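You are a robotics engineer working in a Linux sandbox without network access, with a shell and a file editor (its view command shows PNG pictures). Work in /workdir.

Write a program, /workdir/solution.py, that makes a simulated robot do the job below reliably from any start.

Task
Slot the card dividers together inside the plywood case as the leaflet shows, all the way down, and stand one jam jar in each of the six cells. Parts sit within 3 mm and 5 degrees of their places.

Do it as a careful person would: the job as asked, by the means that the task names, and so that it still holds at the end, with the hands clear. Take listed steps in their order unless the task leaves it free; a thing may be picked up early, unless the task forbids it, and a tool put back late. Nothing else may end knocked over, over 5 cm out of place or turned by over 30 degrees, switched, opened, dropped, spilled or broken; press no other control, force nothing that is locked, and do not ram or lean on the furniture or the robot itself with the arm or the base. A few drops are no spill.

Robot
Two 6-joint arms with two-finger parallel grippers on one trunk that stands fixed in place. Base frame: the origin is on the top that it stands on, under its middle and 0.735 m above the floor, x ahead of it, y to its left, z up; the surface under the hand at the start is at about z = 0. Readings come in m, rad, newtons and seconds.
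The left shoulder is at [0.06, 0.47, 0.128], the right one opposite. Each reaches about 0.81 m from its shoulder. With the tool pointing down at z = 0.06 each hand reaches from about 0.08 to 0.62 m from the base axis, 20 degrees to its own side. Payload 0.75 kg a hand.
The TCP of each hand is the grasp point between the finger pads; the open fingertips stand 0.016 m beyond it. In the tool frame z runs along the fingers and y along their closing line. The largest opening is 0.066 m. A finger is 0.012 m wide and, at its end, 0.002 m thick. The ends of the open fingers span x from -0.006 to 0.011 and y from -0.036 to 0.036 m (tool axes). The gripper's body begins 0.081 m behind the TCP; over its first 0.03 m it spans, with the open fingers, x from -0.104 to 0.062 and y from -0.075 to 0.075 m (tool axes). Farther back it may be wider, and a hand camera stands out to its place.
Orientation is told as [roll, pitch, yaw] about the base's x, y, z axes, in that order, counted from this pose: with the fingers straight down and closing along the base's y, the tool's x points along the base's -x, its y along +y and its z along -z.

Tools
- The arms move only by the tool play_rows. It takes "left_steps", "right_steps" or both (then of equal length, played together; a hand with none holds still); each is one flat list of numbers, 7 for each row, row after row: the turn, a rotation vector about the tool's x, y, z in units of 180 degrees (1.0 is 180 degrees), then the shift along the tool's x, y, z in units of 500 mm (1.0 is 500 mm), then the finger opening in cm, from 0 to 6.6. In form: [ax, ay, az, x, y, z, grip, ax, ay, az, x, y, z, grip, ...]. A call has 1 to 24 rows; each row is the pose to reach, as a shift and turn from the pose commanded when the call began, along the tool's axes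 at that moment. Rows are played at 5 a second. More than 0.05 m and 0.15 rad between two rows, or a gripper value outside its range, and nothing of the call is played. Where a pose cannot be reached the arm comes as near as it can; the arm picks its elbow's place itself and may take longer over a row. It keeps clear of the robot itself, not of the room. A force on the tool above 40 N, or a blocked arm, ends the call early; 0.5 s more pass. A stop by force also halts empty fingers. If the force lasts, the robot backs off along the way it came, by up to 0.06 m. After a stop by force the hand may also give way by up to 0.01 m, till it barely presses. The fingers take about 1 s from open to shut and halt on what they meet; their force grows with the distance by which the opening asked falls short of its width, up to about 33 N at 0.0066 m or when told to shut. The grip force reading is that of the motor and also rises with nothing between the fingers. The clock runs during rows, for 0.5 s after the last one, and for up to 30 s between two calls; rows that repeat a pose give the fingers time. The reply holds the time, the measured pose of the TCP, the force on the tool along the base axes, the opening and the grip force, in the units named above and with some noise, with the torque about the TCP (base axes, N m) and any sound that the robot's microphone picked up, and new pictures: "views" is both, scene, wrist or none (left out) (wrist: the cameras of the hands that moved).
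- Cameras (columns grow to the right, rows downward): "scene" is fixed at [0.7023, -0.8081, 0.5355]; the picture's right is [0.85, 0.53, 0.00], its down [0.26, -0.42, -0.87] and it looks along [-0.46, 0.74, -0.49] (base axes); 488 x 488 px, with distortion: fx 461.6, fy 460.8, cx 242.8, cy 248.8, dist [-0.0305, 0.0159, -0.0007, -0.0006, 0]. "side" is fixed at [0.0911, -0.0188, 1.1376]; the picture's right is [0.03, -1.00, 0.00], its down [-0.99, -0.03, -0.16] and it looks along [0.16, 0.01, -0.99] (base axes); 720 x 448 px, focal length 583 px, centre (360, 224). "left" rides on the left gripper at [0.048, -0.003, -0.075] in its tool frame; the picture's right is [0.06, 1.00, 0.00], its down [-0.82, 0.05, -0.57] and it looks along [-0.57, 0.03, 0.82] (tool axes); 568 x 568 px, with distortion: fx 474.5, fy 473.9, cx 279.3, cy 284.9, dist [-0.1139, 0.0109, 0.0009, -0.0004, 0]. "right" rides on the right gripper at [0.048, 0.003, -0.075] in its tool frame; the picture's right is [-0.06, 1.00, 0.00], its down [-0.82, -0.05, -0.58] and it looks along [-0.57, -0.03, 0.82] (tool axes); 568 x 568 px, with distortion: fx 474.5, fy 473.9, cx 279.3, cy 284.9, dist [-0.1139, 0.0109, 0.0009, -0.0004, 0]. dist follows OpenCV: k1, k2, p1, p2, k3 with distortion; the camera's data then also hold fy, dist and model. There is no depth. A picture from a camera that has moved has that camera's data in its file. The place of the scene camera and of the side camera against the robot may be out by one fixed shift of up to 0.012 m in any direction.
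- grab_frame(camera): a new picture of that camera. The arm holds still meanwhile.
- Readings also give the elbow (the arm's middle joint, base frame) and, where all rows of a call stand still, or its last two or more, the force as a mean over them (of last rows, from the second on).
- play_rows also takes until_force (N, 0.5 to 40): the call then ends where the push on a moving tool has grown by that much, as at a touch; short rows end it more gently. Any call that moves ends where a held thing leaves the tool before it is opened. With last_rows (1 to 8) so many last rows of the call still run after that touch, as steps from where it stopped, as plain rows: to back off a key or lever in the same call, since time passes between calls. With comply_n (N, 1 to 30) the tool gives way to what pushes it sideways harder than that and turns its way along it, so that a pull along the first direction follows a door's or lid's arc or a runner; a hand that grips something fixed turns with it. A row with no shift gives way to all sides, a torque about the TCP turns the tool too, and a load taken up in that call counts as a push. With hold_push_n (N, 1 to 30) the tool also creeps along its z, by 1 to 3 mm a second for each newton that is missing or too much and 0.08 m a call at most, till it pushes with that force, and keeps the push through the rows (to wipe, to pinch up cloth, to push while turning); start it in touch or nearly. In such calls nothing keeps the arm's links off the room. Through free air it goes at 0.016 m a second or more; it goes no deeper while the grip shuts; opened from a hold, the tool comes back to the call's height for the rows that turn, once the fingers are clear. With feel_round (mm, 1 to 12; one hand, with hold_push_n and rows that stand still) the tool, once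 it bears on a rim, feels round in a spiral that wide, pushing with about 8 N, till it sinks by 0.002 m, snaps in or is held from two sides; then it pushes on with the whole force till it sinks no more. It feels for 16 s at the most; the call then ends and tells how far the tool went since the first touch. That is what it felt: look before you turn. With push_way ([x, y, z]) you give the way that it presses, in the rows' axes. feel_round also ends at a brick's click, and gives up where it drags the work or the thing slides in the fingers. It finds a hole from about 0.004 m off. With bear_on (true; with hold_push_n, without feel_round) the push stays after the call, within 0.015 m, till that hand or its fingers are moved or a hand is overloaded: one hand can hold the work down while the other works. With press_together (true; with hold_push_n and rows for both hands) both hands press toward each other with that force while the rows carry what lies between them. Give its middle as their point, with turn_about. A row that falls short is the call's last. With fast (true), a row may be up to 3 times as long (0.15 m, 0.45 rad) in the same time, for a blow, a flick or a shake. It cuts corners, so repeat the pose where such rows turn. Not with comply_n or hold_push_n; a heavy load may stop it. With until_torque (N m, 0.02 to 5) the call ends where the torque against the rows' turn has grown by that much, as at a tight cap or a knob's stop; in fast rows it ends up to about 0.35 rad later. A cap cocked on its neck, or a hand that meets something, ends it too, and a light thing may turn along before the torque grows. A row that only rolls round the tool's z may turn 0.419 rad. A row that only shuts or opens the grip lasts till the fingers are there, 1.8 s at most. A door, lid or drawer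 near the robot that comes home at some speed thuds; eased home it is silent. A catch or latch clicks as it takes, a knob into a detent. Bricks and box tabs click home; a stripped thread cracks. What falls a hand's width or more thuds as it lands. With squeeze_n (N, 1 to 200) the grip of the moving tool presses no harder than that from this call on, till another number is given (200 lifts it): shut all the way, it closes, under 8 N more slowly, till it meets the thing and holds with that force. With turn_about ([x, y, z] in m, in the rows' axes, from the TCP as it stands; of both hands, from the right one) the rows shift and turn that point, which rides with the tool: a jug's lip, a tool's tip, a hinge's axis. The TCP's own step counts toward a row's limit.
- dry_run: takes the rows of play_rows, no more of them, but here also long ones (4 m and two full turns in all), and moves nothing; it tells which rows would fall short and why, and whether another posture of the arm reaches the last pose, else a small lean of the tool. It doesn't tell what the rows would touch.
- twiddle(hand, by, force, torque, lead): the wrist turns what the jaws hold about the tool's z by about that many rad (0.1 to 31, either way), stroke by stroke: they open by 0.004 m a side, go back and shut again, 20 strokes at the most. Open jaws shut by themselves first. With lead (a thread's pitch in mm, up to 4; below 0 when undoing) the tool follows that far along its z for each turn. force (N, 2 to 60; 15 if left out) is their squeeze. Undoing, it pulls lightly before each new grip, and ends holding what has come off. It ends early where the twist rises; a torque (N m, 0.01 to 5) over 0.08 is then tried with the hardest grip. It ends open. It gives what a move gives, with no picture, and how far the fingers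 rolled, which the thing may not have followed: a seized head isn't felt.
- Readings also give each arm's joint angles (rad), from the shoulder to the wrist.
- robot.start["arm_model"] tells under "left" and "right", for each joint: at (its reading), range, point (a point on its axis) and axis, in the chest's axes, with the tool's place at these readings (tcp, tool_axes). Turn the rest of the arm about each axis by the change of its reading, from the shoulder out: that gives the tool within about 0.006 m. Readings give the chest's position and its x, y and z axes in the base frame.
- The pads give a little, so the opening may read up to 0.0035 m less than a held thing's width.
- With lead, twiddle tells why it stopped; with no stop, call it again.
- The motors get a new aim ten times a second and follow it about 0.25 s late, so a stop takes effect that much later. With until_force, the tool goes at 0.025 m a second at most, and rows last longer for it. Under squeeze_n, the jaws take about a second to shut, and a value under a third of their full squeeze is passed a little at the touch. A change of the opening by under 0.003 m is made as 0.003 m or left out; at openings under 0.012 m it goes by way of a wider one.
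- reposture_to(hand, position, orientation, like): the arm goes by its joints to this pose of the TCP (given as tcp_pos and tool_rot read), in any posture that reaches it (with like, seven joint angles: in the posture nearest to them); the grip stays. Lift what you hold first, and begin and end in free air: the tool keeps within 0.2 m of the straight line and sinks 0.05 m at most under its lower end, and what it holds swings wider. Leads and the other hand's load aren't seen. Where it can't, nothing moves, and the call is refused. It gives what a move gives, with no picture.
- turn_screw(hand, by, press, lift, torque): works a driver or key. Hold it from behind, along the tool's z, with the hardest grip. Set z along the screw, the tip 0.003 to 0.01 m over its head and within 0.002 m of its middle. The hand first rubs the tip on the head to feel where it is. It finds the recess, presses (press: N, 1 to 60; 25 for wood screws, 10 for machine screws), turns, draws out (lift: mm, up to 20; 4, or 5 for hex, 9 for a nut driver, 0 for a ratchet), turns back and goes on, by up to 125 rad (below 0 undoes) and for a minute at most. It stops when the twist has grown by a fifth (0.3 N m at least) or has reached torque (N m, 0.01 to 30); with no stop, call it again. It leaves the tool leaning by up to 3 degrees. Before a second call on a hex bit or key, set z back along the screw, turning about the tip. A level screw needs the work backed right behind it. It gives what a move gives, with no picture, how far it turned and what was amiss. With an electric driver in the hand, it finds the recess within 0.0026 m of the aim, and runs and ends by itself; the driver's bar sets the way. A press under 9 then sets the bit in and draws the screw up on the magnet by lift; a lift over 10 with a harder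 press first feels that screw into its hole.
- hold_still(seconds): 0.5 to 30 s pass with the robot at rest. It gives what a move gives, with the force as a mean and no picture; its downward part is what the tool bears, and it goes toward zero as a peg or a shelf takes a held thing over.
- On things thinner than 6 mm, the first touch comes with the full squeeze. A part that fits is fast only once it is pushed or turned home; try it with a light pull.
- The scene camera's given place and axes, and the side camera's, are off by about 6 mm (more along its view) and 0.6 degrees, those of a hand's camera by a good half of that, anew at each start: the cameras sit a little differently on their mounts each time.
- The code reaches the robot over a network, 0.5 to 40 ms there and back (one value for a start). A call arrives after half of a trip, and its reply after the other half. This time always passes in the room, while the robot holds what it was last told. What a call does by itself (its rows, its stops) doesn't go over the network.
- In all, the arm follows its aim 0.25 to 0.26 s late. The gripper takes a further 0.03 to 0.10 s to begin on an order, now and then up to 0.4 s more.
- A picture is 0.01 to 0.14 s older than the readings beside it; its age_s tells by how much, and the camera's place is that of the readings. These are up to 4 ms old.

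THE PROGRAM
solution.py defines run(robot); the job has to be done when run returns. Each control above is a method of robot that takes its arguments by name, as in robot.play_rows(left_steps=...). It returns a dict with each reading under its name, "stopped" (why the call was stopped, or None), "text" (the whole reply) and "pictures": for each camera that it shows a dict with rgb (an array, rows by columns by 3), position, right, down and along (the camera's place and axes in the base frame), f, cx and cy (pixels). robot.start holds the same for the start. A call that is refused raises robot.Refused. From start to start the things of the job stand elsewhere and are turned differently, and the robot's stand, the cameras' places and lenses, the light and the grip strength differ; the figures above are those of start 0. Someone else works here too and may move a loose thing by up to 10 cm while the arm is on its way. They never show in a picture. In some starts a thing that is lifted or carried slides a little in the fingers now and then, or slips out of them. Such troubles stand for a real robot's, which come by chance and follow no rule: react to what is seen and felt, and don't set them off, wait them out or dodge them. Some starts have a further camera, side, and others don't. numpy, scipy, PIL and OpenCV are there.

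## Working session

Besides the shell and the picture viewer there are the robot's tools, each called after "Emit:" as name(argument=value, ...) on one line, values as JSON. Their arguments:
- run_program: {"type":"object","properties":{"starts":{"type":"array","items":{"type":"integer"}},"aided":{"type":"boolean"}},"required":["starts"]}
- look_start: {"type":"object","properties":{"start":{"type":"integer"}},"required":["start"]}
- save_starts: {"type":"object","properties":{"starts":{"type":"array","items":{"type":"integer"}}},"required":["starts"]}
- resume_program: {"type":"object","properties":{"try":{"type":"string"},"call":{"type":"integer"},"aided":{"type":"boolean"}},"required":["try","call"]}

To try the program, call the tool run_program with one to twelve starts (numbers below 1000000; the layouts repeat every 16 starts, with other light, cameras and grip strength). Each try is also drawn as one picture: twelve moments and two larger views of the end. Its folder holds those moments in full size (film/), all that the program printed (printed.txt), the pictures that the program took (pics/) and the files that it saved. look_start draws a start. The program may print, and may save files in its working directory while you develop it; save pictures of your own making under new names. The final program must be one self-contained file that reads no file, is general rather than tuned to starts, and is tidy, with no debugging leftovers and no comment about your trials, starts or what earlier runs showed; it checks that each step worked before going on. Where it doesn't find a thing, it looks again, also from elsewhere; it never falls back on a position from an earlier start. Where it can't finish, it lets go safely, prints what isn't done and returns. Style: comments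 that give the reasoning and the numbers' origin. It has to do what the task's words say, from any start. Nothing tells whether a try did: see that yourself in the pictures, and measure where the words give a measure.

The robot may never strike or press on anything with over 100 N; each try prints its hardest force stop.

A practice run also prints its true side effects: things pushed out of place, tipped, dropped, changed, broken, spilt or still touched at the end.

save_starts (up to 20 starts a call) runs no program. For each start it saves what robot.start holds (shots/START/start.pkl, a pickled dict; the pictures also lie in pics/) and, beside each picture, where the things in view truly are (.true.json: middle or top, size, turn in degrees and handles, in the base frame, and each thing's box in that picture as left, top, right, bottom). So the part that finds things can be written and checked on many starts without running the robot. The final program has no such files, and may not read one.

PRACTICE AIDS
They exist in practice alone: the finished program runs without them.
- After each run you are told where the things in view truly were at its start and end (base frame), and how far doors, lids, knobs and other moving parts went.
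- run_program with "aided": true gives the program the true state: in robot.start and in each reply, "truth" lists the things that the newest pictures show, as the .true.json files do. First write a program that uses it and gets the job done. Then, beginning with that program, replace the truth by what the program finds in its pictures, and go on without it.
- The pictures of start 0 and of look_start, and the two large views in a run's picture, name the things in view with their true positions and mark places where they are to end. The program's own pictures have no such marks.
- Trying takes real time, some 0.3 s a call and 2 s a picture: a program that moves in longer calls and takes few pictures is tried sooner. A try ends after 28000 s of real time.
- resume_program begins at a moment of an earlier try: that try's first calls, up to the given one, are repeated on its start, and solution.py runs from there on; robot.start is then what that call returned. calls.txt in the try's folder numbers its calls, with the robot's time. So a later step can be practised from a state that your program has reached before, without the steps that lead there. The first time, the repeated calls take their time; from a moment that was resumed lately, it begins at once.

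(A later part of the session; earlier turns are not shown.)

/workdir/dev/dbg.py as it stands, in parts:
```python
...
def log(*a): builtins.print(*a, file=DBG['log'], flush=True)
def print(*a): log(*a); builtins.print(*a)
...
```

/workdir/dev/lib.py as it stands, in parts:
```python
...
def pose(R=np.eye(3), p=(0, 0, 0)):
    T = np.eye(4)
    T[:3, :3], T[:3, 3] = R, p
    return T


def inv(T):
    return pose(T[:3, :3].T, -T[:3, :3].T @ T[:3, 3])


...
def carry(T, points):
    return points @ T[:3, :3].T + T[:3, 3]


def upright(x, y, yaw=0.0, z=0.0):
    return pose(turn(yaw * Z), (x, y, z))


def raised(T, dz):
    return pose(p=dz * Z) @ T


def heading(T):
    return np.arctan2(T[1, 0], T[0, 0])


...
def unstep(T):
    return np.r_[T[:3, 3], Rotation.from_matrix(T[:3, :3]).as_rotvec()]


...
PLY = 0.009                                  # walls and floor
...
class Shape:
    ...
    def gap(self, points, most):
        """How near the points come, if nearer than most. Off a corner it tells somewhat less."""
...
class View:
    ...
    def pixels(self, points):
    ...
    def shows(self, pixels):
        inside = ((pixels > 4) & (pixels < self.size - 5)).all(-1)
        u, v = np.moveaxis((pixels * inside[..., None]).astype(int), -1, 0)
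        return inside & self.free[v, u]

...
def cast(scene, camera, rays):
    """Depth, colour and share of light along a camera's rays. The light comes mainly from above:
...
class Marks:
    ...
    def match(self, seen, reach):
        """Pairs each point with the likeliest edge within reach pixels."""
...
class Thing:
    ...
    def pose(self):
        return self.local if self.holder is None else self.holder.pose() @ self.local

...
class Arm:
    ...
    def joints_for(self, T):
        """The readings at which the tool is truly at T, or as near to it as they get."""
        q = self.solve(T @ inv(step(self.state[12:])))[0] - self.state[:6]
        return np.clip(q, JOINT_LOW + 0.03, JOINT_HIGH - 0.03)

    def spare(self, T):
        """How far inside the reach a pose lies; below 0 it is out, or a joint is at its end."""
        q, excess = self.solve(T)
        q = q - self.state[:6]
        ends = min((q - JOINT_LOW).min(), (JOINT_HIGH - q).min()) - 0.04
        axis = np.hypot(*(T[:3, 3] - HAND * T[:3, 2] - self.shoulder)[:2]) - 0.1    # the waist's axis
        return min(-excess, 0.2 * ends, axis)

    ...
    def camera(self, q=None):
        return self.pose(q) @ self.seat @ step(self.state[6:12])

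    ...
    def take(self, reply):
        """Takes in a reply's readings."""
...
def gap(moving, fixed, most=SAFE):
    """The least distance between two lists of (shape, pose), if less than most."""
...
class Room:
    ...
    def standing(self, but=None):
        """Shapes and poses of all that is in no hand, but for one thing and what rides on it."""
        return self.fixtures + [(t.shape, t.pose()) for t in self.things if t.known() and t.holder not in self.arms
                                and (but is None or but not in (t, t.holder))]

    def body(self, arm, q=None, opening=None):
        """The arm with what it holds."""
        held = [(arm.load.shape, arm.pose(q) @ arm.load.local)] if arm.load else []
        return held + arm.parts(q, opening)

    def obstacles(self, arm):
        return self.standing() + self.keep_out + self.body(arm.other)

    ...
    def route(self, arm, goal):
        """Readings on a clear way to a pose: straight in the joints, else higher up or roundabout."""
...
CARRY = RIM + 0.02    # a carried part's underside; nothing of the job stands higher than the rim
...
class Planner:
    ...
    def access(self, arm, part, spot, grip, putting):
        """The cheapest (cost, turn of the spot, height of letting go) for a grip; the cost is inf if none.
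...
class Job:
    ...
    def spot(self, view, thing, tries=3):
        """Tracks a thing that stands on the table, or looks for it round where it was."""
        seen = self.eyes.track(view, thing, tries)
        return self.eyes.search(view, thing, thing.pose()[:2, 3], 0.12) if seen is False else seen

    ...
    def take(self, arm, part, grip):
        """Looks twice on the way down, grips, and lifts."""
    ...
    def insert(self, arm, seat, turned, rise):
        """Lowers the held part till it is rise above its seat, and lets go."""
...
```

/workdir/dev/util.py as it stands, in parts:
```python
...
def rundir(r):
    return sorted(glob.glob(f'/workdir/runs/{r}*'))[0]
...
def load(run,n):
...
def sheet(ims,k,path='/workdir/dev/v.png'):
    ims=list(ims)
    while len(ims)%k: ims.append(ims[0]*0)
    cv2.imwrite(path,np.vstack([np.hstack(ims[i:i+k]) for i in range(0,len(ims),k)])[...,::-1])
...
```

View /workdir/runs/010_start49/film.png

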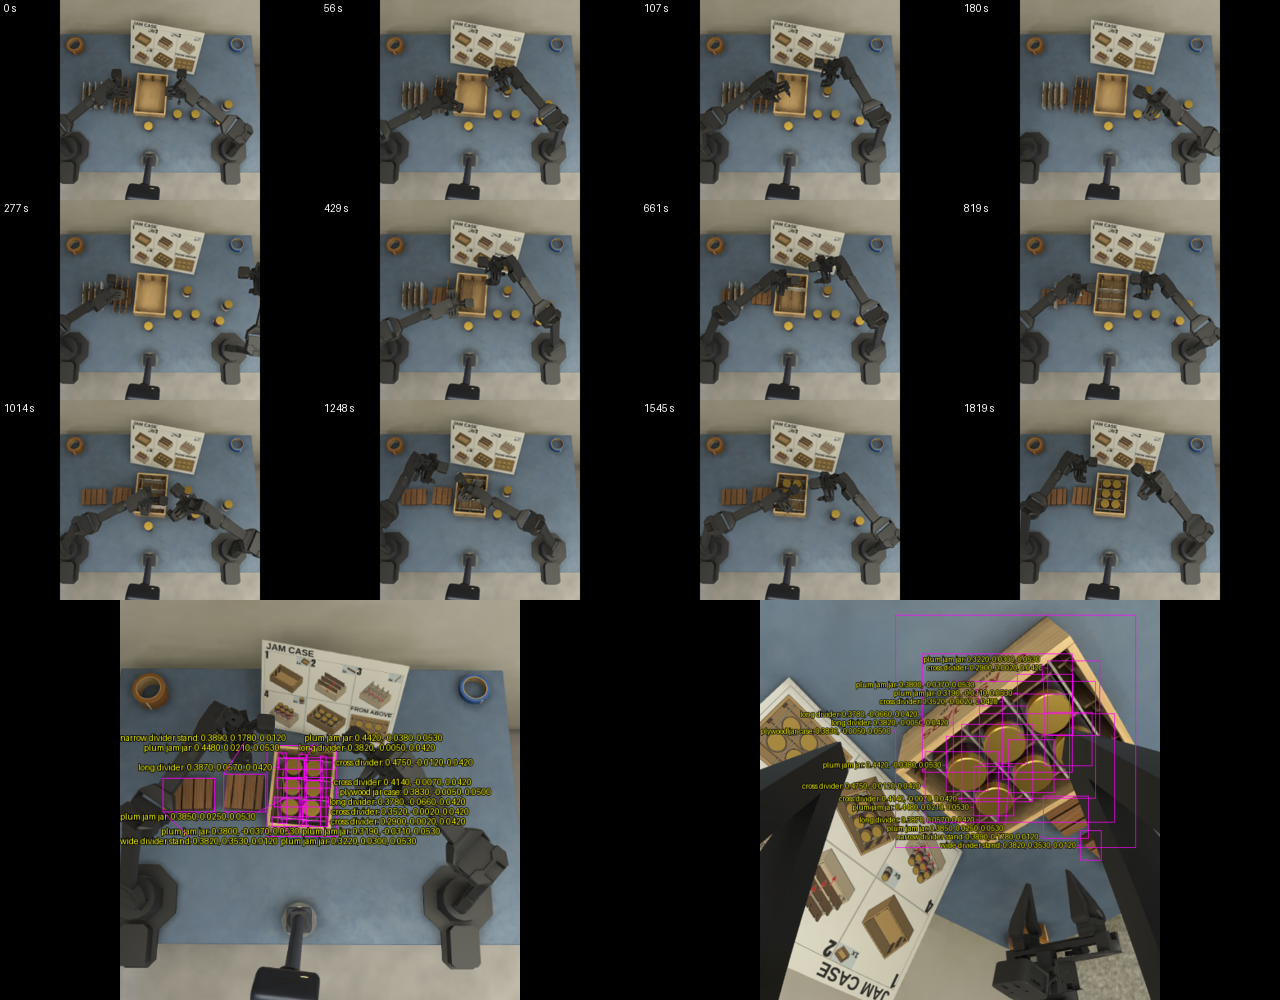

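```bash
cd /workdir; cat > dev/score.py <<'E'
import sys,re,numpy as np
def frame(things):
    """things: (name, centre, yaw). Finer case pose from the rounded places of case and dividers."""
    c=[t for t in things if 'case' in t[0]][0]; p=np.array(c[1][:2])*1000; a0=a=np.radians(c[2])
    for _ in range(3):
        R=np.array([[np.cos(a),-np.sin(a)],[np.sin(a),np.cos(a)]]); A=[[1/.3,0,0],[0,1/.3,0],[0,0,1/np.radians(.3)]]
        b=[*((np.array(c[1][:2])*1000-p)@R/.3),(a0-a)/np.radians(.3)]
        for n,x,y in things:
            if 'divider' not in n or 'stand' in n or x[2]>.046: continue
            l=(np.array(x[:2])*1000-p)@R
            if abs(l[0])>110 or abs(l[1])>80: continue
            s=np.array([0,62*np.round(l[1]/62)]) if 'long' in n else np.array([62*(np.round(l[0]/62-.5)+.5),0]); w=(1/.7,1/.45) if 'long' in n else (1/.7,1/.5)
            A+=[[w[0],0,-s[1]*w[0]],[0,w[1],s[0]*w[1]]]; b+=list((l-s)*w)
        d=np.linalg.lstsq(np.array(A),np.array(b),rcond=None)[0]; p=p+R@d[:2]; a+=d[2]
    return p,a,np.array([[np.cos(a),-np.sin(a)],[np.sin(a),np.cos(a)]])
def offsets(things):
    p,a,R=frame(things); out=[]
    for n,x,y in things:
        if 'stand' in n or 'case' in n or 'leaflet' in n: continue
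        l=(np.array(x[:2])*1000-p)@R
        if 'long' in n: s,z,t=np.array([0,62*np.clip(np.round(l[1]/62),-1,1)]),42,0
        elif 'cross' in n: s,z,t=np.array([62*(np.clip(np.round(l[0]/62-.5),-2,1)+.5),0]),42,90
        else: s,z,t=np.array([62*np.clip(np.round(l[0]/62),-1,1),31*np.sign(l[1])]),53,None
        out.append((n,s,np.r_[l-s,x[2]*1000-z],0 if t is None else (y-np.degrees(a)-t+90)%180-90))
    return out
def summary(things):
    o=offsets(things); J=[x for x in o if 'jar' in x[0]]; D=[x for x in o if 'jar' not in x[0]]
    return 'dividers %d/%d seats worst %.1f mm %.1f deg; jars %d/%d cells: %s'%(len(D),len({(x[0],*x[1]) for x in D}),max(np.linalg.norm(x[2]) for x in D),max(abs(x[3]) for x in D),len(J),len({tuple(x[1]) for x in J}),' '.join('%.1f'%np.linalg.norm(x[2]) for x in J))
if __name__=='__main__':
    for line in sys.stdin:
        # compact form: start: c x y yaw | l x y z yaw ... (mm)
        if ':' not in line: continue
        name,rest=line.split(':'); things=[]
        for item in rest.split(';'):
            k,*v=item.split(); v=list(map(float,v)); n={'b':'case','l':'long divider','c':'cross divider','j':'jar'}[k]
            things.append((n,np.array(v[:3])/1000,v[3] if len(v)>3 else 0))
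        print(name,summary(things))
E
cat > dev/t31.py <<'E'
import sys,re,glob,pickle; sys.path.insert(0,'/workdir/dev')
from util import *; import score
E=[]
for d in sorted(glob.glob('/workdir/runs/%s*'%sys.argv[1])):
    print(d[-7:]); L=open(d+'/log.txt').read().split('\n'); last=None; rows={}
    for i,l in enumerate(L):
        m=re.match(r'  v(\d+) ',l)
        if m: last=int(m[1])
        m=re.match(r'SEEN jar#(\d+) \[(.*?)\] w\d views (\d) (\S+) \[(.*?)\]',l)
        if m:
            v=pickle.load(open(d+'/v%03d.pkl'%last,'rb')); T=[(t['name'],t['centre'],t['yaw']) for t in v['truth']]
            yaw=heading(v['snap']['things'][0][1]); ty=np.radians([t[2] for t in T if 'case' in t[0]][0]); sg=np.sign(np.cos(yaw-ty))
            seat=np.array(m[2].split(),float); got=np.array(m[5].split(),float)
            o=[x for x in score.offsets(T) if 'jar' in x[0] and np.allclose(x[1]*sg,seat) and np.linalg.norm(x[2])<10]
            if o:
                t=o[0][2][:2]*sg; E.append([*(got-t),int(m[3]),len(rows.get(m[1],[]))]); rows.setdefault(m[1],[]).append('%s/%s v%s'%(got,t.round(1),m[3]))
    for k,r in rows.items(): print('  ',k,' | '.join(r))
    v=pickle.load(open(sorted(glob.glob(d+'/v*.pkl'))[-1],'rb')); print('  ',score.summary([(t['name'],t['centre'],t['yaw']) for t in v['truth']]))
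E=np.array(E); print('rms',np.sqrt((E[:,:2]**2).mean(0)),'mean',E[:,:2].mean(0),'first',np.sqrt((E[E[:,3]==0,:2]**2).mean(0)),'later',np.sqrt((E[E[:,3]>0,:2]**2).mean(0)))
E
python3 dev/t31.py 010
```

```text
start37
   10 [ 1.  -0.7]/[ 0.9 -1.1] v1 | [1.  0.4]/[ 0.9 -1.1] v1
   15 [-1.5 -0.8]/[-2.  -1.1] v1 | [-0.7 -0.9]/[-2.  -1.1] v1
   11 [0.3 0.1]/[ 0.6 -0. ] v1 | [0.2 0.5]/[ 0.6 -0. ] v1
   12 [-0.8 -1.3]/[-0.9 -0.8] v1 | [-0.8 -2. ]/[-0.8 -1.8] v2
   14 [ 0.8 -0.5]/[ 0.8 -0.8] v1 | [ 0.3 -1.1]/[ 0.8 -0.8] v1
   13 [-0.2  1.1]/[-0.2  1.4] v1 | [0.1 1.2]/[-0.2  1.4] v1
   dividers 7/7 seats worst 0.8 mm 0.1 deg; jars 6/6 cells: 1.4 0.6 1.4 1.1 2.3 2.0
start38
   10 [0.1 0. ]/[ 1.1 -1. ] v1 | [ 1.2 -0.5]/[ 2.1 -1. ] v1
   15 [-1.4  0.2]/[-0.6  0.3] v1 | [0.1 0.8]/[0.3 0.4] v1
   12 [ 1.  -1.3]/[ 0.9 -0.9] v2 | [ 2.2 -1.5]/[ 1.9 -0.8] v3 | [-1.4 -0. ]/[-0.   0.2] v1
   11 [-0.3 -0.5]/[-0.8 -0.5] v1 | [-1.1 -0.5]/[-1.  -0.5] v2
   13 [ 0.5 -1.3]/[-0.3 -1.6] v1 | [-0.  -0.3]/[-0.4 -1.6] v1
   14 [ 1.  -0.9]/[-0.3 -1.4] v1 | [-0.9 -0.8]/[-1.3 -1.4] v1
   dividers 7/7 seats worst 0.8 mm 0.3 deg; jars 6/6 cells: 1.8 0.2 1.5 1.7 0.8 1.1
start42
   12 [ 0.4 -0.9]/[ 0.8 -1.1] v1 | [ 0.2 -1.1]/[ 0.3 -1.1] v3
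   15 [ 1.3 -3.1]/[ 1.8 -3.1] v3 | [0.1 0.6]/[0.6 0.9] v1 | [0.3 0.9]/[0.6 0.9] v1
   13 [-1.2  0.3]/[-0.6  1.1] v1 | [-0.5  0.2]/[-0.6  1.1] v1
   14 [ 0.  -0.6]/[0.5 0.1] v1 | [ 0.4 -0.2]/[0.5 0.1] v1
   11 [-0.  -0.9]/[0.3 0.2] v1 | [ 0.2 -0.2]/[0.3 0.2] v1
   10 [0.1 0. ]/[0.5 0.3] v1 | [ 0.2 -0.1]/[0.5 0.3] v1
   dividers 7/7 seats worst 1.0 mm 0.0 deg; jars 6/6 cells: 0.5 0.5 1.3 1.1 0.4 1.1
start44
   10 [-0.8  0.4]/[-1.8  0.8] v1 | [-1.2  1.2]/[-1.8  0.8] v1
   12 [-0.9  0.6]/[-0.5 -0. ] v1 | [0.3 0.4]/[-0.5 -0. ] v1
   11 [-1.1  1.8]/[-1.   1.1] v3 | [0.2 0.3]/[-1.   1.1] v1
   15 [0.4 1.1]/[1.3 1.1] v1 | [0.7 0.8]/[1.3 1.1] v1
   14 [-0.3 -0.3]/[ 0.7 -0.8] v1 | [0.4 0.5]/[ 0.7 -0.8] v1
   13 [ 1.8 -1. ]/[ 1.9 -1.6] v2 | [ 2.  -0.8]/[ 1.9 -1.6] v3
   dividers 7/7 seats worst 1.0 mm 0.1 deg; jars 6/6 cells: 2.0 2.5 1.0 1.4 0.5 1.7
start49
   10 [ 0.1 -0.7]/[-0.2 -0.1] v1 | [-1.  -1.1]/[-1.   0.5] v1
   14 [0.9 0.5]/[1.  0.7] v1 | [-0.4  0.5]/[0.1 1.1] v1
   12 [-0.5 -1. ]/[-0.8 -1. ] v1 | [-2.1 -1.3]/[-1.5 -0.4] v3
   11 [-0.7 -2.4]/[-0.5 -2.7] v3 | [ 0.6 -1.3]/[1.3 0.7] v1
   15 [-0.8  0.7]/[0.6 1.2] v1
   13 [-0.6  0.1]/[-0.2 -0.2] v1
   dividers 7/7 seats worst 0.8 mm 0.2 deg; jars 6/6 cells: 1.2 0.4 1.1 1.4 2.3 1.4
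start50
   14 [ 1.  -0.5]/[ 1.5 -0.6] v1 | [ 0.5 -0.7]/[ 1.5 -0.6] v1
   12 [ 0.6 -0.3]/[ 0.6 -0.6] v1 | [ 0.8 -0.8]/[ 0.6 -0.6] v1
   10 [1.  0.8]/[1.8 1.3] v1 | [1.2 1.2]/[1.8 1.3] v1
   11 [0.4 1.4]/[0.6 1.4] v1 | [0.4 1.6]/[0.6 1.4] v1
   13 [-0.8 -0.3]/[-0.5 -0.5] v1 | [-0.8  0.6]/[-0.5 -0.5] v1
   15 [0.8 1.1]/[0.7 1.3] v1 | [0.9 0.9]/[0.7 1.3] v1
   dividers 7/7 seats worst 1.1 mm 0.1 deg; jars 6/6 cells: 0.8 1.6 1.7 2.2 1.4 0.7
start51
   10 [ 0.4 -0.1]/[-0.1 -1.1] v1 | [ 0.4 -0.5]/[-0.4 -0.9] v1
   13 [-0.8 -0.5]/[-0.3 -0.9] v1 | [-1.1 -0.5]/[-0.7 -0.9] v1
   14 [-0.8 -0.2]/[0.4 0.7] v1 | [-0.8 -0.1]/[0.  0.7] v1
   12 [0.5 0.7]/[0.7 0.9] v1 | [0.4 0.4]/[0.3 0.9] v1
   11 [-1.9 -1.3]/[-0.9 -1.1] v3 | [-0.9  0.6]/[-0.3  0.7] v1 | [-0.6  0.8]/[-0.3  0.7] v1
   15 [-0.8 -0.4]/[-0.9 -0.2] v1 | [-0.7  0.1]/[-0.9 -0.2] v1
   dividers 7/7 seats worst 0.7 mm 0.1 deg; jars 6/6 cells: 1.1 0.9 1.0 0.7 1.0 0.8
start52
   15 [-0.4 -0. ]/[-0.5 -0.6] v1 | [ 0.3 -0.3]/[-0.4 -0.6] v1
   12 [ 1.2 -0.9]/[ 1.1 -1.3] v1 | [ 2.  -1.6]/[ 1.1 -1.3] v3 | [ 0.3 -0.2]/[-0.3 -0.5] v1
   13 [0.1 0.5]/[-0.6 -0.1] v1 | [-0.2  0.3]/[-1.  -0.2] v1
   11 [ 1.1 -0.1]/[0.8 0.1] v1 | [0.8 0.2]/[0.5 0.1] v1
   14 [ 1.4 -2. ]/[ 1.3 -1.5] v3 | [ 1.5 -2. ]/[ 1.3 -1.5] v2 | [ 1.1 -1.9]/[ 1.  -1.5] v1
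   10 [0.3 0.1]/[0.6 0.6] v1 | [-0.2 -0.2]/[0.3 0.6] v1
   dividers 7/7 seats worst 1.0 mm 0.8 deg; jars 6/6 cells: 1.8 1.0 0.7 0.5 0.5 1.0
rms [0.56 0.58] mean [-0.09 -0.02] first [0.56 0.48] later [0.56 0.66]
```

```bash
cd /workdir; grep -n -B12 -A14 "Trying again: the jar wasn't" runs/010_start38/log.txt | cut -c1-170; grep -n -B3 -A6 "held thing left" runs/010_start3[78]/log.txt | cut -c1-190
```

```text
505-SEEN cross#6 [-93.0 0.0] w0 views 1 0.16 [0.0 0.4 -0.2 0.0 0.4 0.5] @600 t959 r967
506-  v128 l track case#0: True n 658 q 0.81 s 0 [0.4 -0.6 0.0 0.4 0.3 -1.8]
507-  v128 l hunt cross#7: True n 56 q 0.95 s 0 [0.1 -0.8 1.0 9.9 -15.1 -5.1] (9) [294.3 117.3 8.8]
508-SEEN cross#7 [93.0 0.0] w0 views 1 0.17 [-0.3 -0.3 -0.3 -0.3 -0.2 0.5] @602 t961 r970
509-  v129 l track jar#10: True n 76 q 0.89 s 1 [0.4 1.3 -0.8 0.4 0.1 -0.0]
510-  v130 l track jar#10: False n 85 q 0.00 s 0 [0.0 0.0 -0.0 0.0 0.0 0.0]
511-  v130 l hunt jar#10: False n 42 q 0.04 s 1156 [24.4 -71.0 0.3 -0.0 -0.0 -0.0] (4) 
512-  v131 r hunt jar#10: False n 33 q 0.36 s 1458 [81.8 -30.5 0.3 0.0 -0.1 -0.0] (7) 
513-  v132 r hunt jar#10: False n 33 q 0.36 s 2725 [103.4 -24.9 0.3 -0.2 -0.2 -0.1] (8) 
514-  v133 r hunt jar#10: False n 30 q 0.64 s 1247 [-54.6 33.7 0.3 0.1 -0.1 -0.0] (5) 
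515-  v134 l hunt jar#10: False n 15 q 0.39 s 1434 [193.2 -15.7 0.2 0.2 0.2 -0.1] (8) 
516-  v135 r hunt jar#10: True n 28 q 0.77 s 1028 [-53.3 30.4 0.3 0.1 0.2 0.1] (9) [85.7 -46.0 -0.0]
517:Trying again: the jar wasn't seen where it had been.
518-  v136 l track jar#10: True n 81 q 0.96 s 0 [-0.2 0.9 -0.4 0.1 -0.3 -0.0]
519-  v137 l track jar#10: True n 107 q 0.89 s 0 [0.1 0.1 -0.3 -0.0 -0.2 -0.0]
520-CLOSE left jar#10 -1/-0.14/73 @634 t1019 r1017
521-  took [0.6 0.0 -0.7 -0.0 -5.6 0.0] 0.0498
522-INSERT left jar#10 [62.0 -31.0] rise [0.0] @641 t1032 r1027
523-  v138 truth-belief in tool [-3.9 6.3 -0.4] {'size': [0.054, 0.053, 0.088], 'yaw': -135.0, 'tilt': 0, 'foot_top_z': [0.119, 0.207]}
524-  v139 truth-belief in tool [-3.9 6.3 -0.4] {'size': [0.054, 0.053, 0.088], 'yaw': -135.0, 'tilt': 0, 'foot_top_z': [0.119, 0.207]}
525-  v138 r track case#0: True n 311 q 0.71 s 0 [0.4 -0.7 -0.1 0.1 -0.9 1.9]
526-  v139 l track case#0: True n 360 q 0.64 s 1 [0.0 -0.2 -0.6 -0.7 0.9 -3.6]
527-  v138 r track jar#10: True n 19 q 0.68 s 0 [0.8 0.1 -0.5 -0.2 -2.8 0.1]
528-  v139 l track jar#10: True n 78 q 0.91 s 0 [-0.4 0.2 -0.4 0.1 0.4 -0.0]
529-  v140 truth-belief in tool [-3.5 6.2 -0.9] {'size': [0.054, 0.053, 0.088], 'yaw': -135.0, 'tilt': 0, 'foot_top_z': [0.118, 0.207]}
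530-  v141 truth-belief in tool [-3.5 6.2 -0.9] {'size': [0.054, 0.053, 0.088], 'yaw': -135.0, 'tilt': 0, 'foot_top_z': [0.118, 0.207]}
531-  v140 r track case#0: True n 351 q 0.72 s 1 [-0.6 -0.5 0.1 -1.0 0.2 -0.4]
runs/010_start37/log.txt-703-  v170 r track jar#12: True n 83 q 0.92 s 0 [0.0 0.2 -0.1 -0.1 0.1 -0.0]
runs/010_start37/log.txt-704-CLOSE right jar#12 +2/+0.28/73 @814 t1266 r1265
runs/010_start37/log.txt-705-  took [0.1 0.0 -0.1 0.0 -1.3 0.0] 0.0499
runs/010_start37/log.txt:706:  ![820 play_rows] stopped in row 9 (right hand): the held thing left the tool; the commanded pose is now the measured one
runs/010_start37/log.txt:707:Trying again: the right arm stopped: stopped in row 9 (right hand): the held thing left the tool; the commanded pose is now the measured one.
runs/010_start37/log.txt-708-  v171 r hunt jar#12: True n 39 q 0.88  (8) [398.4 -450.7 -0.0]
runs/010_start37/log.txt-709-  v172 r track jar#12: True n 76 q 0.95 s 0 [0.2 1.1 -0.2 0.0 0.1 -0.1]
runs/010_start37/log.txt-710-  v173 r track jar#12: True n 83 q 0.92 s 0 [0.0 -0.0 -0.0 0.0 0.1 0.0]
runs/010_start37/log.txt-711-CLOSE right jar#12 +2/+0.28/73 @833 t1297 r1289
runs/010_start37/log.txt-712-  took [0.2 0.0 -0.0 0.0 4.4 0.0] 0.0494
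runs/010_start37/log.txt-713-INSERT right jar#12 [62.0 -31.0] rise [0.0] @840 t1310 r1300
--
runs/010_start38/log.txt-794-  v190 r track jar#13: True n 81 q 0.94 s 1 [-0.1 -0.3 -0.3 0.2 0.0 -0.0]
runs/010_start38/log.txt-795-CLOSE right jar#13 +1/+0.14/73 @897 t1401 r1429
runs/010_start38/log.txt-796-  took [-0.0 0.0 -0.7 0.0 5.6 -0.0] 0.0503
runs/010_start38/log.txt:797:  ![904 play_rows] stopped in row 6 (right hand): the held thing left the tool; the commanded pose is now the measured one
runs/010_start38/log.txt:798:Trying again: the right arm stopped: stopped in row 6 (right hand): the held thing left the tool; the commanded pose is now the measured one.
runs/010_start38/log.txt-799-  v191 r hunt jar#13: True n 40 q 0.81  (6) [239.2 -209.0 -0.0]
runs/010_start38/log.txt-800-  v192 r track jar#13: True n 74 q 0.91 s 0 [-1.0 -1.4 -0.2 -0.0 0.0 -0.0]
runs/010_start38/log.txt-801-  v193 r track jar#13: True n 81 q 0.93 s 0 [-0.1 0.1 -0.2 -0.0 0.0 -0.0]
runs/010_start38/log.txt-802-CLOSE right jar#13 +1/+0.14/73 @916 t1432 r1451
runs/010_start38/log.txt-803-  took [-0.1 0.0 0.2 -0.0 -2.0 -0.0] 0.0501
runs/010_start38/log.txt-804-INSERT right jar#13 [-62.0 -31.0] rise [0.0] @923 t1445 r1463
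```

```bash
cd /workdir; cat > dev/t32.py <<'E'
import sys,glob,pickle,numpy as np
np.set_printoptions(linewidth=200,suppress=True,precision=3)
for d in sorted(glob.glob('/workdir/runs/0[01]*')):
    try: C=pickle.load(open(d+'/calls.pkl','rb'))
    except Exception: continue
    for i,(n,kw,r) in enumerate(C):
        if r.get('stopped') and 'left the tool' in r['stopped']:
            side='left' if 'left_steps' in kw else 'right'; print(d[-11:],i+1,r['stopped'][:40])
            for n,kw,r in C[i-3:i+2]:
                if side+'_tcp_pos' in r: print('    ',n,len(kw.get(side+'_steps',[]))//7,r['time_s'],r[side+'_tcp_pos'],r[side+'_grip_width'],r[side+'_grasp_force'],r[side+'_force'],{k:v for k,v in r.items() if not k.startswith(('left','right','chest','time','stopped'))})
E
python3 dev/t32.py; grep -n -B14 -A10 "no clear way" runs/010_start38/log.txt | cut -c1-150
```

```text
008_start34 578 stopped in row 11 (right hand): the held
     play_rows 6 1023.3 [0.4362, -0.2435, 0.0909] 0.0659 0.0 [1.2, 0.5, 3.6] {}
     play_rows 3 1024.9 [0.4359, -0.2436, 0.0905] 0.0501 26.4 [0.4, 0.5, 4.8] {}
     play_rows 9 1027.2 [0.4337, -0.2446, 0.1105] 0.0501 26.8 [1.3, 0.5, -8.1] {}
     play_rows 11 1030.2 [0.4332, -0.2432, 0.2092] 0.0 20.9 [-2.7, -1.9, -1.0] {'heard': 'thud'}
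     play_rows 3 1032.2 [0.4335, -0.243, 0.2093] 0.0631 0.1 [-1.8, -0.8, -1.3] {}
010_start37 820 stopped in row 9 (right hand): the held 
     play_rows 6 1271.5 [0.4046, -0.4467, 0.0957] 0.066 0.1 [0.3, 0.1, 3.8] {}
     play_rows 6 1273.2 [0.405, -0.4478, 0.0899] 0.066 0.1 [0.8, 1.2, 3.6] {}
     play_rows 3 1274.8 [0.4049, -0.4476, 0.0893] 0.0499 22.9 [1.2, 1.9, 7.7] {}
     play_rows 9 1277.8 [0.403, -0.4476, 0.1152] 0.0 18.2 [-2.3, 0.3, -1.3] {}
     play_rows 3 1279.7 [0.4028, -0.4476, 0.1152] 0.0629 0.0 [-2.0, -0.6, -0.4] {}
010_start38 904 stopped in row 6 (right hand): the held 
     play_rows 6 1407.5 [0.243, -0.1947, 0.0904] 0.0658 0.1 [-0.1, 0.8, 2.8] {}
     play_rows 3 1409.0 [0.2432, -0.1949, 0.0903] 0.0503 32.8 [-1.9, -1.9, 2.8] {}
     play_rows 9 1411.4 [0.2426, -0.1956, 0.1137] 0.0503 32.9 [1.4, 1.2, -8.7] {}
     play_rows 11 1413.6 [0.2407, -0.1964, 0.1691] 0.0 23.9 [0.2, 1.4, 0.9] {}
     play_rows 3 1415.5 [0.2406, -0.1963, 0.1691] 0.063 0.1 [0.2, 1.0, -0.1] {}
010_start49 1157 stopped in row 11 (right hand): the held
     play_rows 6 1805.1 [0.4394, -0.0417, 0.0933] 0.0659 0.2 [-4.2, -4.4, 0.9] {}
     play_rows 3 1806.6 [0.4401, -0.0428, 0.0923] 0.05 30.9 [0.1, -0.7, 3.4] {}
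     play_rows 9 1808.9 [0.4397, -0.0426, 0.1091] 0.05 30.4 [2.1, 2.2, -7.1] {}
     play_rows 11 1812.1 [0.4389, -0.0409, 0.2068] 0.0 22.9 [2.7, 3.4, 1.4] {}
     play_rows 3 1814.0 [0.4388, -0.041, 0.2066] 0.0626 0.1 [2.8, 3.6, 2.3] {}
639-    c743 [-0.8 -1.5 18.5] [-0.1 -0.9 18.5] behind -5.5 F [1.1, 2.8, -7.8]
640-    c744 [0.8 -1.2 13.2] [0.8 -0.8 13.2] behind -1.4 F [3.4, 8.4, -0.9]
641-    c745 [0.5 -0.7 11.1] [0.0 -0.3 11.1] behind 0.4 F [2.9, 8.2, -1.4]
642-    c746 [0.0 0.7 10.1] [-0.2 0.6 10.1] behind 3.3 F [-0.6, -1.2, -1.0]
643-    c747 [0.8 0.9 5.4] [0.4 0.6 5.4] behind 2.5 F [0.2, 1.0, 1.0]
644-    c748 [-0.4 0.2 0.8] [-0.7 0.1 0.8] behind 1.8 F [-1.0, -2.1, 4.7]
645-  v161 r track case#0: True n 350 q 0.71 s 7 [2.2 -0.3 -1.7 1.3 1.4 4.3]
646-  v161 r hunt jar#15: True n 54 q 0.86 s 1 [-1.6 0.3 0.3 0.1 0.4 0.1] (3) [265.6 84.7 8.4]
647-SEEN jar#15 [62.0 31.0] w0 views 1 0.67 [-1.4 0.2] @753 t1187 r1198
648-  v162 r track jar#12: True n 76 q 0.94 s 1 [-1.2 -1.1 -0.8 -0.1 0.3 0.0]
649-  v163 r track jar#12: True n 82 q 0.93 s 0 [0.2 -0.1 -0.2 0.0 0.3 -0.0]
650-CLOSE right jar#12 +2/+0.28/73 @760 t1200 r1209
651-  took [-0.7 0.0 -0.7 -0.0 1.5 0.0] 0.0498
652-INSERT right jar#12 [0.0 -31.0] rise [0.0] @767 t1214 r1220
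653:Trying again: the right arm finds no clear way.
654-INSERT right jar#12 [0.0 -31.0] rise [0.0] @768 t1219 r1226
655:Trying again: the right arm finds no clear way.
656-INSERT right jar#12 [0.0 -31.0] rise [0.0] @769 t1221 r1229
657:Trying again: the right arm finds no clear way.
658-INSERT right jar#12 [0.0 -31.0] rise [0.0] @770 t1224 r1231
659:Trying again: the right arm finds no clear way.
660-INSERT right jar#12 [0.0 -31.0] rise [0.0] @771 t1226 r1234
661:Trying again: the right arm finds no clear way.
662-INSERT right jar#12 [0.0 -31.0] rise [0.0] @772 t1228 r1237
663-  v164 truth-belief in tool [-5.7 -5.0 2.4] {'size': [0.054, 0.053, 0.088], 'yaw': -18.0, 'tilt': 1, 'foot_top_z': [0.117, 0.206]}
664-  v165 truth-belief in tool [-5.7 -5.0 2.4] {'size': [0.054, 0.053, 0.088], 'yaw': -18.0, 'tilt': 1, 'foot_top_z': [0.117, 0.206]}
665-  v164 l track case#0: True n 501 q 0.69 s 2 [-2.2 0.9 0.6 0.0 -0.2 -4.9]
666-  v165 r track case#0: True n 132 q 0.60 s 1 [1.1 -0.8 0.0 -0.9 -1.2 -0.3]
667-  v164 l track jar#12: True n 20 q 0.87 s 0 [0.5 0.1 -0.5 -0.3 2.8 0.1]
668-  v165 r track jar#12: True n 78 q 0.90 s 0 [0.3 -0.5 -0.2 -2.1 -7.7 -0.7]
669-  v166 truth-belief in tool [-5.9 -4.4 1.6] {'size': [0.054, 0.053, 0.088], 'yaw': -18.0, 'tilt': 0, 'foot_top_z': [0.116, 0.205]}
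670-  v167 truth-belief in tool [-5.9 -4.4 1.6] {'size': [0.054, 0.053, 0.088], 'yaw': -18.0, 'tilt': 0, 'foot_top_z': [0.116, 0.205]}
671-  v166 l track case#0: True n 614 q 0.74 s 2 [-0.6 1.1 0.7 2.6 0.6 -0.1]
```

```bash
cd /workdir; cat > dev/t33.py <<'E'
import sys; sys.path.insert(0,'/workdir/dev')
from util import *
job,view=load('010_start38',164); r=job.room; C=pickle.load(open(rundir('010_start38')+'/calls.pkl','rb'))
arm=r.right; goal=arm.pose(); qg=arm.joints.copy()
for a in r.arms: a.take(C[768][2])
print('from',arm.pose()[:3,3],arm.joints,'to',goal[:3,3],qg,'left',r.left.pose()[:3,3])
obs=r.obstacles(arm)
for s in np.linspace(0,1,11):
    q=arm.joints+(qg-arm.joints)*s; g=[gap(r.body(arm,q)[:-1],[o],.05) for o in obs]; k=np.argmin(g); b=[gap([p],[obs[k]],.05) for p in r.body(arm,q)[:-1]]
    print(round(s,1),arm.pose(q)[:3,3]*1000,k,len(obs),obs[k][1][:3,3],np.array(b)*1000)
print([r.route(arm,goal) is not None for _ in range(6)])
E
python3 dev/t33.py
```

```text
from [ 0.47 -0.38  0.21] [0.21 0.03 1.64 0.04 1.12 0.02] to [0.33 0.03 0.21] [ 1.06  0.58  0.82  0.06  1.38 -0.09] left [0.33 0.47 0.28]
0.0 [ 473.22 -381.59  206.88] 18 24 [0.   0.   0.09] [30.91 50.   50.   50.   50.  ]
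0.1 [ 480.5  -341.14  210.57] 18 24 [0.   0.   0.09] [34.62 50.   50.   50.   50.  ]
0.2 [ 483.33 -299.03  213.37] 18 24 [0.   0.   0.09] [37.44 50.   50.   50.   50.  ]
0.3 [ 481.47 -255.77  215.29] 18 24 [0.   0.   0.09] [39.36 50.   50.   50.   50.  ]
0.4 [ 474.71 -211.94  216.34] 18 24 [0.   0.   0.09] [40.41 50.   50.   50.   50.  ]
0.5 [ 462.96 -168.13  216.54] 18 24 [0.   0.   0.09] [40.6 50.  50.  50.  50. ]
0.6 [ 446.18 -124.95  215.91] 3 24 [ 0.3   0.03 -0.  ] [29.41 50.   50.   50.   50.  ]
0.7 [424.4  -83.03 214.47] 3 24 [ 0.3   0.03 -0.  ] [27.89 50.   50.   50.   50.  ]
0.8 [397.74 -42.96 212.24] 3 24 [ 0.3   0.03 -0.  ] [25.66 50.   50.   50.   50.  ]
0.9 [366.41  -5.37 209.24] 3 24 [ 0.3   0.03 -0.  ] [22.69 50.   50.   50.   50.  ]
1.0 [330.69  29.19 205.51] 13 24 [0.33 0.09 0.01] [21.11 50.   50.   50.   50.  ]
[True, True, True, True, True, True]
```

```bash
cd /workdir; cat > dev/t33.py <<'E'
import sys; sys.path.insert(0,'/workdir/dev')
from util import *
job,view=load('010_start38',164); r=job.room; C=pickle.load(open(rundir('010_start38')+'/calls.pkl','rb'))
arm=r.right
for i in range(764,778): print(i+1,C[i][0],[(k,len(v)//7) for k,v in C[i][1].items() if 'steps' in k],C[i][2].get('left_tcp_pos'),C[i][2].get('right_tcp_pos'))
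for a in r.arms: a.take(C[768][2])
part=arm.load; seat=upright(0,-.031,0,PLY); spot=job.case.pose()@seat
cost,turned,rise=job.planner.access(arm,part,spot,inv(part.local),True)
goal=raised(spot@turned,CARRY-PLY)@inv(part.local); qg=arm.joints_for(goal)
print(cost,'from',arm.pose()[:3,3],arm.joints,'to',goal[:3,3],qg,'left',r.left.pose()[:3,3],arm.spare(goal))
obs=r.obstacles(arm)
for s in np.linspace(0,1,11):
    q=arm.joints+(qg-arm.joints)*s; g=[gap(r.body(arm,q)[:-1],[o],.05) for o in obs]; k=np.argmin(g); b=[gap([p],[obs[k]],.05) for p in r.body(arm,q)[:-1]]
    print(round(s,1),arm.pose(q)[:3,3]*1000,k,len(obs),obs[k][1][:3,3],np.array(b)*1000)
print([r.route(arm,goal) is not None for _ in range(6)])
E
python3 dev/t33.py
```

```text
765 play_rows [('right_steps', 3)] [0.2838, 0.2249, 0.2289] [0.487, -0.3745, 0.0917]
766 play_rows [('right_steps', 9)] [0.2838, 0.2249, 0.2289] [0.4842, -0.3747, 0.1113]
767 play_rows [('right_steps', 11)] [0.2838, 0.2249, 0.2289] [0.484, -0.3731, 0.2082]
768 play_rows [('left_steps', 21)] [0.3323, 0.4767, 0.2788] [0.4843, -0.373, 0.2102]
769 play_rows [('left_steps', 6)] [0.3369, 0.4753, 0.2762] [0.4845, -0.3729, 0.2112]
770 play_rows [('left_steps', 6)] [0.3337, 0.478, 0.2793] [0.4843, -0.3726, 0.2115]
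771 play_rows [('left_steps', 6)] [0.3362, 0.4769, 0.2752] [0.4845, -0.3727, 0.2123]
772 play_rows [('left_steps', 6)] [0.3338, 0.4774, 0.2786] [0.4844, -0.3727, 0.2128]
773 play_rows [('right_steps', 22)] [0.334, 0.4773, 0.2795] [0.3322, 0.0432, 0.2122]
774 play_rows [('left_steps', 13)] [0.3938, 0.2597, 0.3487] [0.3321, 0.0433, 0.2112]
775 play_rows [('left_steps', 6)] [0.3703, 0.1803, 0.3603] [0.3321, 0.0434, 0.2109]
776 hold_still [] [0.3703, 0.1803, 0.3603] [0.3319, 0.0437, 0.2108]
777 grab_frame [] None None
778 grab_frame [] None None
0.4328589317264099 from [ 0.47 -0.38  0.21] [0.21 0.03 1.64 0.04 1.12 0.02] to [0.33 0.03 0.21] [ 1.06  0.58  0.82  0.06  1.39 -0.09] left [0.33 0.47 0.28] 0.020688886612247104
0.0 [ 473.22 -381.59  206.88] 18 24 [0.   0.   0.09] [30.91 50.   50.   50.   50.  ]
0.1 [ 480.33 -341.32  210.61] 18 24 [0.   0.   0.09] [34.65 50.   50.   50.   50.  ]
0.2 [ 483.03 -299.41  213.46] 18 24 [0.   0.   0.09] [37.52 50.   50.   50.   50.  ]
0.3 [ 481.07 -256.39  215.44] 18 24 [0.   0.   0.09] [39.52 50.   50.   50.   50.  ]
0.4 [ 474.27 -212.81  216.57] 18 24 [0.   0.   0.09] [40.67 50.   50.   50.   50.  ]
0.5 [ 462.52 -169.27  216.86] 18 24 [0.   0.   0.09] [40.97 50.   50.   50.   50.  ]
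0.6 [ 445.79 -126.37  216.32] 3 24 [ 0.3   0.03 -0.  ] [29.81 50.   50.   50.   50.  ]
0.7 [424.12 -84.71 214.99] 3 24 [ 0.3   0.03 -0.  ] [28.43 50.   50.   50.   50.  ]
0.8 [397.63 -44.9  212.87] 3 24 [ 0.3   0.03 -0.  ] [26.33 50.   50.   50.   50.  ]
0.9 [366.51  -7.53 210.  ] 3 24 [ 0.3   0.03 -0.  ] [23.52 50.   50.   50.   50.  ]
1.0 [331.04  26.83 206.4 ] 13 24 [0.33 0.09 0.01] [21.92 50.   50.   50.   50.  ]
[True, True, True, True, True, True]
```

```bash
cd /workdir; cat dev/t23.py; cat > dev/t34.py <<'E'
# in-hand pose as finally measured against the nominal one at the grip
import sys,re; sys.path.insert(0,'/workdir/dev')
from util import *
for d in sorted(glob.glob('/workdir/runs/%s*'%sys.argv[1])):
    out=[]; cur=None
    for f in sorted(glob.glob(d+'/v*.pkl')):
        s=pickle.load(open(f,'rb'))['snap']; held=[(a,x['load']) for a,x in s['arms'].items() if x['load'] is not None]
        if held and cur and cur[0]==held[0]: cur[2]=s['things'][held[0][1]][1]
        else:
            if cur: out.append(cur)
            cur=[held[0],s['things'][held[0][1]][1],s['things'][held[0][1]][1]] if held else None
    print(d[-7:],' '.join('%d%s:%s'%(c[0][1],c[0][0][0],'%.0f,%.0f,%.0f°'%(u[0]*1000,u[2]*1000,np.degrees(u[4])) if norm(u[:3])>.0025 or abs(u[4])>.03 else '.') for c in out for u in [unstep(c[2]@inv(c[1]))]))
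E
python3 dev/t34.py 010; python3 dev/t34.py 008
```

```text
# list held-part truth against belief, by carry
import sys,re,glob
for d in sorted(glob.glob('/workdir/runs/%s*'%sys.argv[1])):
    print(d[-12:]); cur=''
    for l in open(d+'/log.txt'):
        if l.startswith('CLOSE'):
            if cur: print('  ',cur)
            cur=' '.join(l.split()[1:4])
        m=re.search(r'v(\d+) truth-belief in tool (\[.*?\]).*tilt\': (\d+)',l)
        if m and cur.count('|')<int(sys.argv[2]):
            v=[float(x) for x in m[2][1:-1].split()]
            t=' |%.0f %.0f %.0f t%s'%(*v,m[3])
            if not cur.endswith(t): cur+=t
    print('  ',cur)
start37 3l:-0,0,3° 4l:. 5l:. 5r:1,1,-3° 9l:. 8l:. 6l:. 6r:. 7l:. 10l:. 15r:. 11r:. 12r:1,3,1° 14r:. 13r:.
start38 3l:-1,3,1° 4l:. 5l:. 9l:. 8l:4,1,0° 6l:. 6r:-0,4,1° 7l:. 10l:. 15r:. 12r:. 11r:. 13r:. 14r:. 12l:.
start42 3l:. 4l:. 5l:. 9l:. 9r:. 6l:. 8l:. 8r:. 7l:. 12r:. 15r:. 15r:. 13r:. 14r:. 11r:. 10r:.
start44 5l:. 4l:. 3l:. 9l:. 8l:1,2,-5° 7l:1,-3,-0° 6l:. 10l:. 12l:. 11r:. 15r:. 14r:. 13r:2,4,1°
start49 3l:. 4l:. 5l:. 5r:. 9l:. 8l:. 6l:. 6r:. 7l:. 10l:. 14r:. 12r:. 11r:. 11l:. 15r:. 13r:.
start50 3l:. 3r:. 4l:. 4r:. 5l:. 9l:. 8l:. 7l:. 6l:. 14r:. 12r:. 10r:. 11r:. 13r:. 15r:.
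start51 3l:. 4l:. 5l:. 6l:. 7l:. 8l:. 9l:. 10l:. 13l:. 14r:. 12r:. 11r:. 11l:. 15r:.
start52 3l:. 4l:. 5l:. 9l:. 8l:-1,-0,2° 6l:. 6r:-2,3,0° 7l:. 15r:. 12r:. 13r:. 11r:. 14r:. 14r:. 10r:-1,8,2° 12l:.
start32 3l:. 5l:. 5r:. 4l:. 6l:2,1,0° 7l:. 9l:. 9r:. 8l:. 10l:. 13r:. 14r:. 15r:. 12r:. 11r:.
start33 3l:. 4l:. 5l:. 5r:. 9l:. 8l:. 6l:-1,2,0° 6r:. 7l:. 10l:. 13r:. 13l:. 11r:. 12r:. 15r:. 14r:.
start34 3l:. 3r:1,1,-4° 4l:2,1,-4° 4r:1,0,-4° 5l:. 9l:. 8l:. 7l:. 6l:-3,2,-1° 14r:. 11r:. 10r:. 13r:. 15r:.
start36 3l:. 4l:. 5l:. 6l:. 6r:. 9l:3,0,-0° 7l:4,0,-0° 7r:. 8l:. 15r:. 11r:. 13r:. 12r:. 14r:. 10r:.
start37 
start38 3l:0,4,0° 4l:. 5l:. 9l:. 8l:. 6l:1,1,-5° 6r:. 7l:. 10l:. 15r:. 12r:. 11r:. 13r:. 14r:.
start39 5l:. 4l:. 3l:. 9l:. 8l:1,2,-4° 7l:. 6l:. 15l:. 10l:1,3,0° 11l:. 13r:. 12r:. 14r:.
start41 3l:. 5l:. 5r:. 4l:. 9l:. 8l:. 7l:. 6l:. 12r:. 11r:. 13r:. 14r:. 10r:. 15r:.
start42 3l:. 4l:. 5l:. 9l:.
start44 5l:1,4,-1° 4l:. 3l:. 9l:. 8l:. 7l:. 6l:.
start45 5l:. 4l:. 3l:. 9l:. 7l:. 8l:. 8r:. 6l:. 15r:. 15l:. 11r:. 10r:. 12r:. 13r:. 14r:.
start47 3l:. 5l:. 5r:. 4l:. 6l:. 6r:. 7l:. 7r:. 8l:. 8r:. 9l:. 12r:. 13r:. 11r:. 10r:. 15r:. 14r:.
```

```bash
cd /workdir; cat dev/sv.py; grep -n -A12 "held thing left" runs/008_start34/log.txt | cut -c1-160 | head -40; python3 - <<'E'
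import pickle,glob
for n in range(120,175):
    try: v=pickle.load(open('/workdir/runs/008_start34/v%03d.pkl'%n,'rb'))
    except Exception: break
    L=[t for t in v['truth'] if 'jam' in t['name'] and t['tilt']>30]
    if L: print(n,v['side'],L if n%10==0 else '')
E
```

```text
from util import *
# usage: sv.py run n[:thing,thing] ... ; env SC, K, W (wire)
import os
ims=[]
for a in sys.argv[2:]:
    n,*names=a.split(':'); job,v=load(sys.argv[1],int(n)); r=job.room
    ts=[]
    for nm in (names[0].split(',') if names else []):
        if nm=='held': ts+=[x.load for x in r.arms if x.load]
        elif nm.isdigit(): ts.append(r.things[int(nm)])
        elif nm=='all': ts+=[t for t in r.things if t.known()]
    fs=[job.eyes.fit(v,t,3) for t in ts]
    wire=(v.arm.other.parts()+v.arm.parts()[:2]) if os.environ.get('W') else ()
    ims.append(draw(v,fs,float(os.environ.get('SC',1.2)),'%s%s '%(v.arm.side[0],n)+' '.join('%.2f'%f.quality for f in fs if f),wire,not os.environ.get('W')))
sheet(ims,min(len(ims),int(os.environ.get('K',3))))
376:  ![578 play_rows] heard: thud | stopped in row 11 (right hand): the held thing left the tool; the commanded pose is now the measured one
377:Trying again: the right arm stopped: stopped in row 11 (right hand): the held thing left the tool; the commanded pose is now the measured one.
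378-  v86 r track jar#11: True n 76 q 0.94 s 0 [-0.7 -0.6 -0.5 -0.0 0.1 -0.0]
379-  v87 r track jar#11: True n 87 q 0.94 s 1 [0.1 0.4 -0.4 -0.3 0.1 -0.0]
380-CLOSE right jar#11 +1/+0.14/72 @587 t1044 r1060
381-  took [-0.5 0.0 -0.5 -0.0 -3.0 -0.0] 0.0503
382-INSERT right jar#11 [62.0 -31.0] rise [0.0] @594 t1057 r1070
383-  v88 truth-belief in tool [-6.0 -6.7 -1.0] {'size': [0.054, 0.053, 0.088], 'yaw': 111.0, 'tilt': 1, 'foot_top_z': [0.106, 0.196]}
384-  v89 truth-belief in tool [-6.0 -6.7 -1.0] {'size': [0.054, 0.053, 0.088], 'yaw': 111.0, 'tilt': 1, 'foot_top_z': [0.106, 0.196]}
385-  v88 l track case#0: True n 287 q 0.81 s 0 [-0.1 0.3 0.3 0.2 2.3 -4.0]
386-  v88 l track jar#11: None -
387-  v88 l hunt jar#11: False n 17 q 0.20 s 3 [-9.2 -3.3 -7.9 -42.0 115.7 -0.0] (18) 
388-  v89 r track jar#11: True n 80 q 0.82 s 0 [1.0 -0.0 -0.9 -0.6 -4.4 -0.3]
389-  v89 r track case#0: True n 125 q 0.68 s 1 [-0.2 -0.1 -0.5 0.0 0.0 2.9]
```

```bash
cd /workdir; python3 - <<'E'
import sys; sys.path.insert(0,'/workdir/dev')
from util import *
ims=[]
for n in range(86,200):
    try: v=pickle.load(open('/workdir/runs/008_start34/v%03d.pkl'%n,'rb'))
    except Exception: break
    L=[t for t in v['truth'] if 'jam' in t['name'] and t['tilt']>30]
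    if not L: continue
    job,view=load('008_start34',n); p=carry(inv(view.arm.camera()),np.array(L[0]['centre'])); u=view.pixels(p)
    if view.shows(u) and p[2]>.05:
        c=cast(job.room.standing(),view.arm.camera(),p[None])[0][0]
        if c>.9:
            print(n,end=' '); last=L
            im=cv2.getRectSubPix(view.rgb,(240,240),tuple(map(float,u))); im=cv2.resize(im,(320,320)); cv2.putText(im,str(n),(5,20),0,.6,(255,0,255),2); ims.append(im)
print(last); sheet(ims[:12],4)
E
```

```text
Traceback (most recent call last):
  File "<stdin>", line 15, in <module>
NameError: name 'last' is not defined. Did you mean: 'cast'?
```

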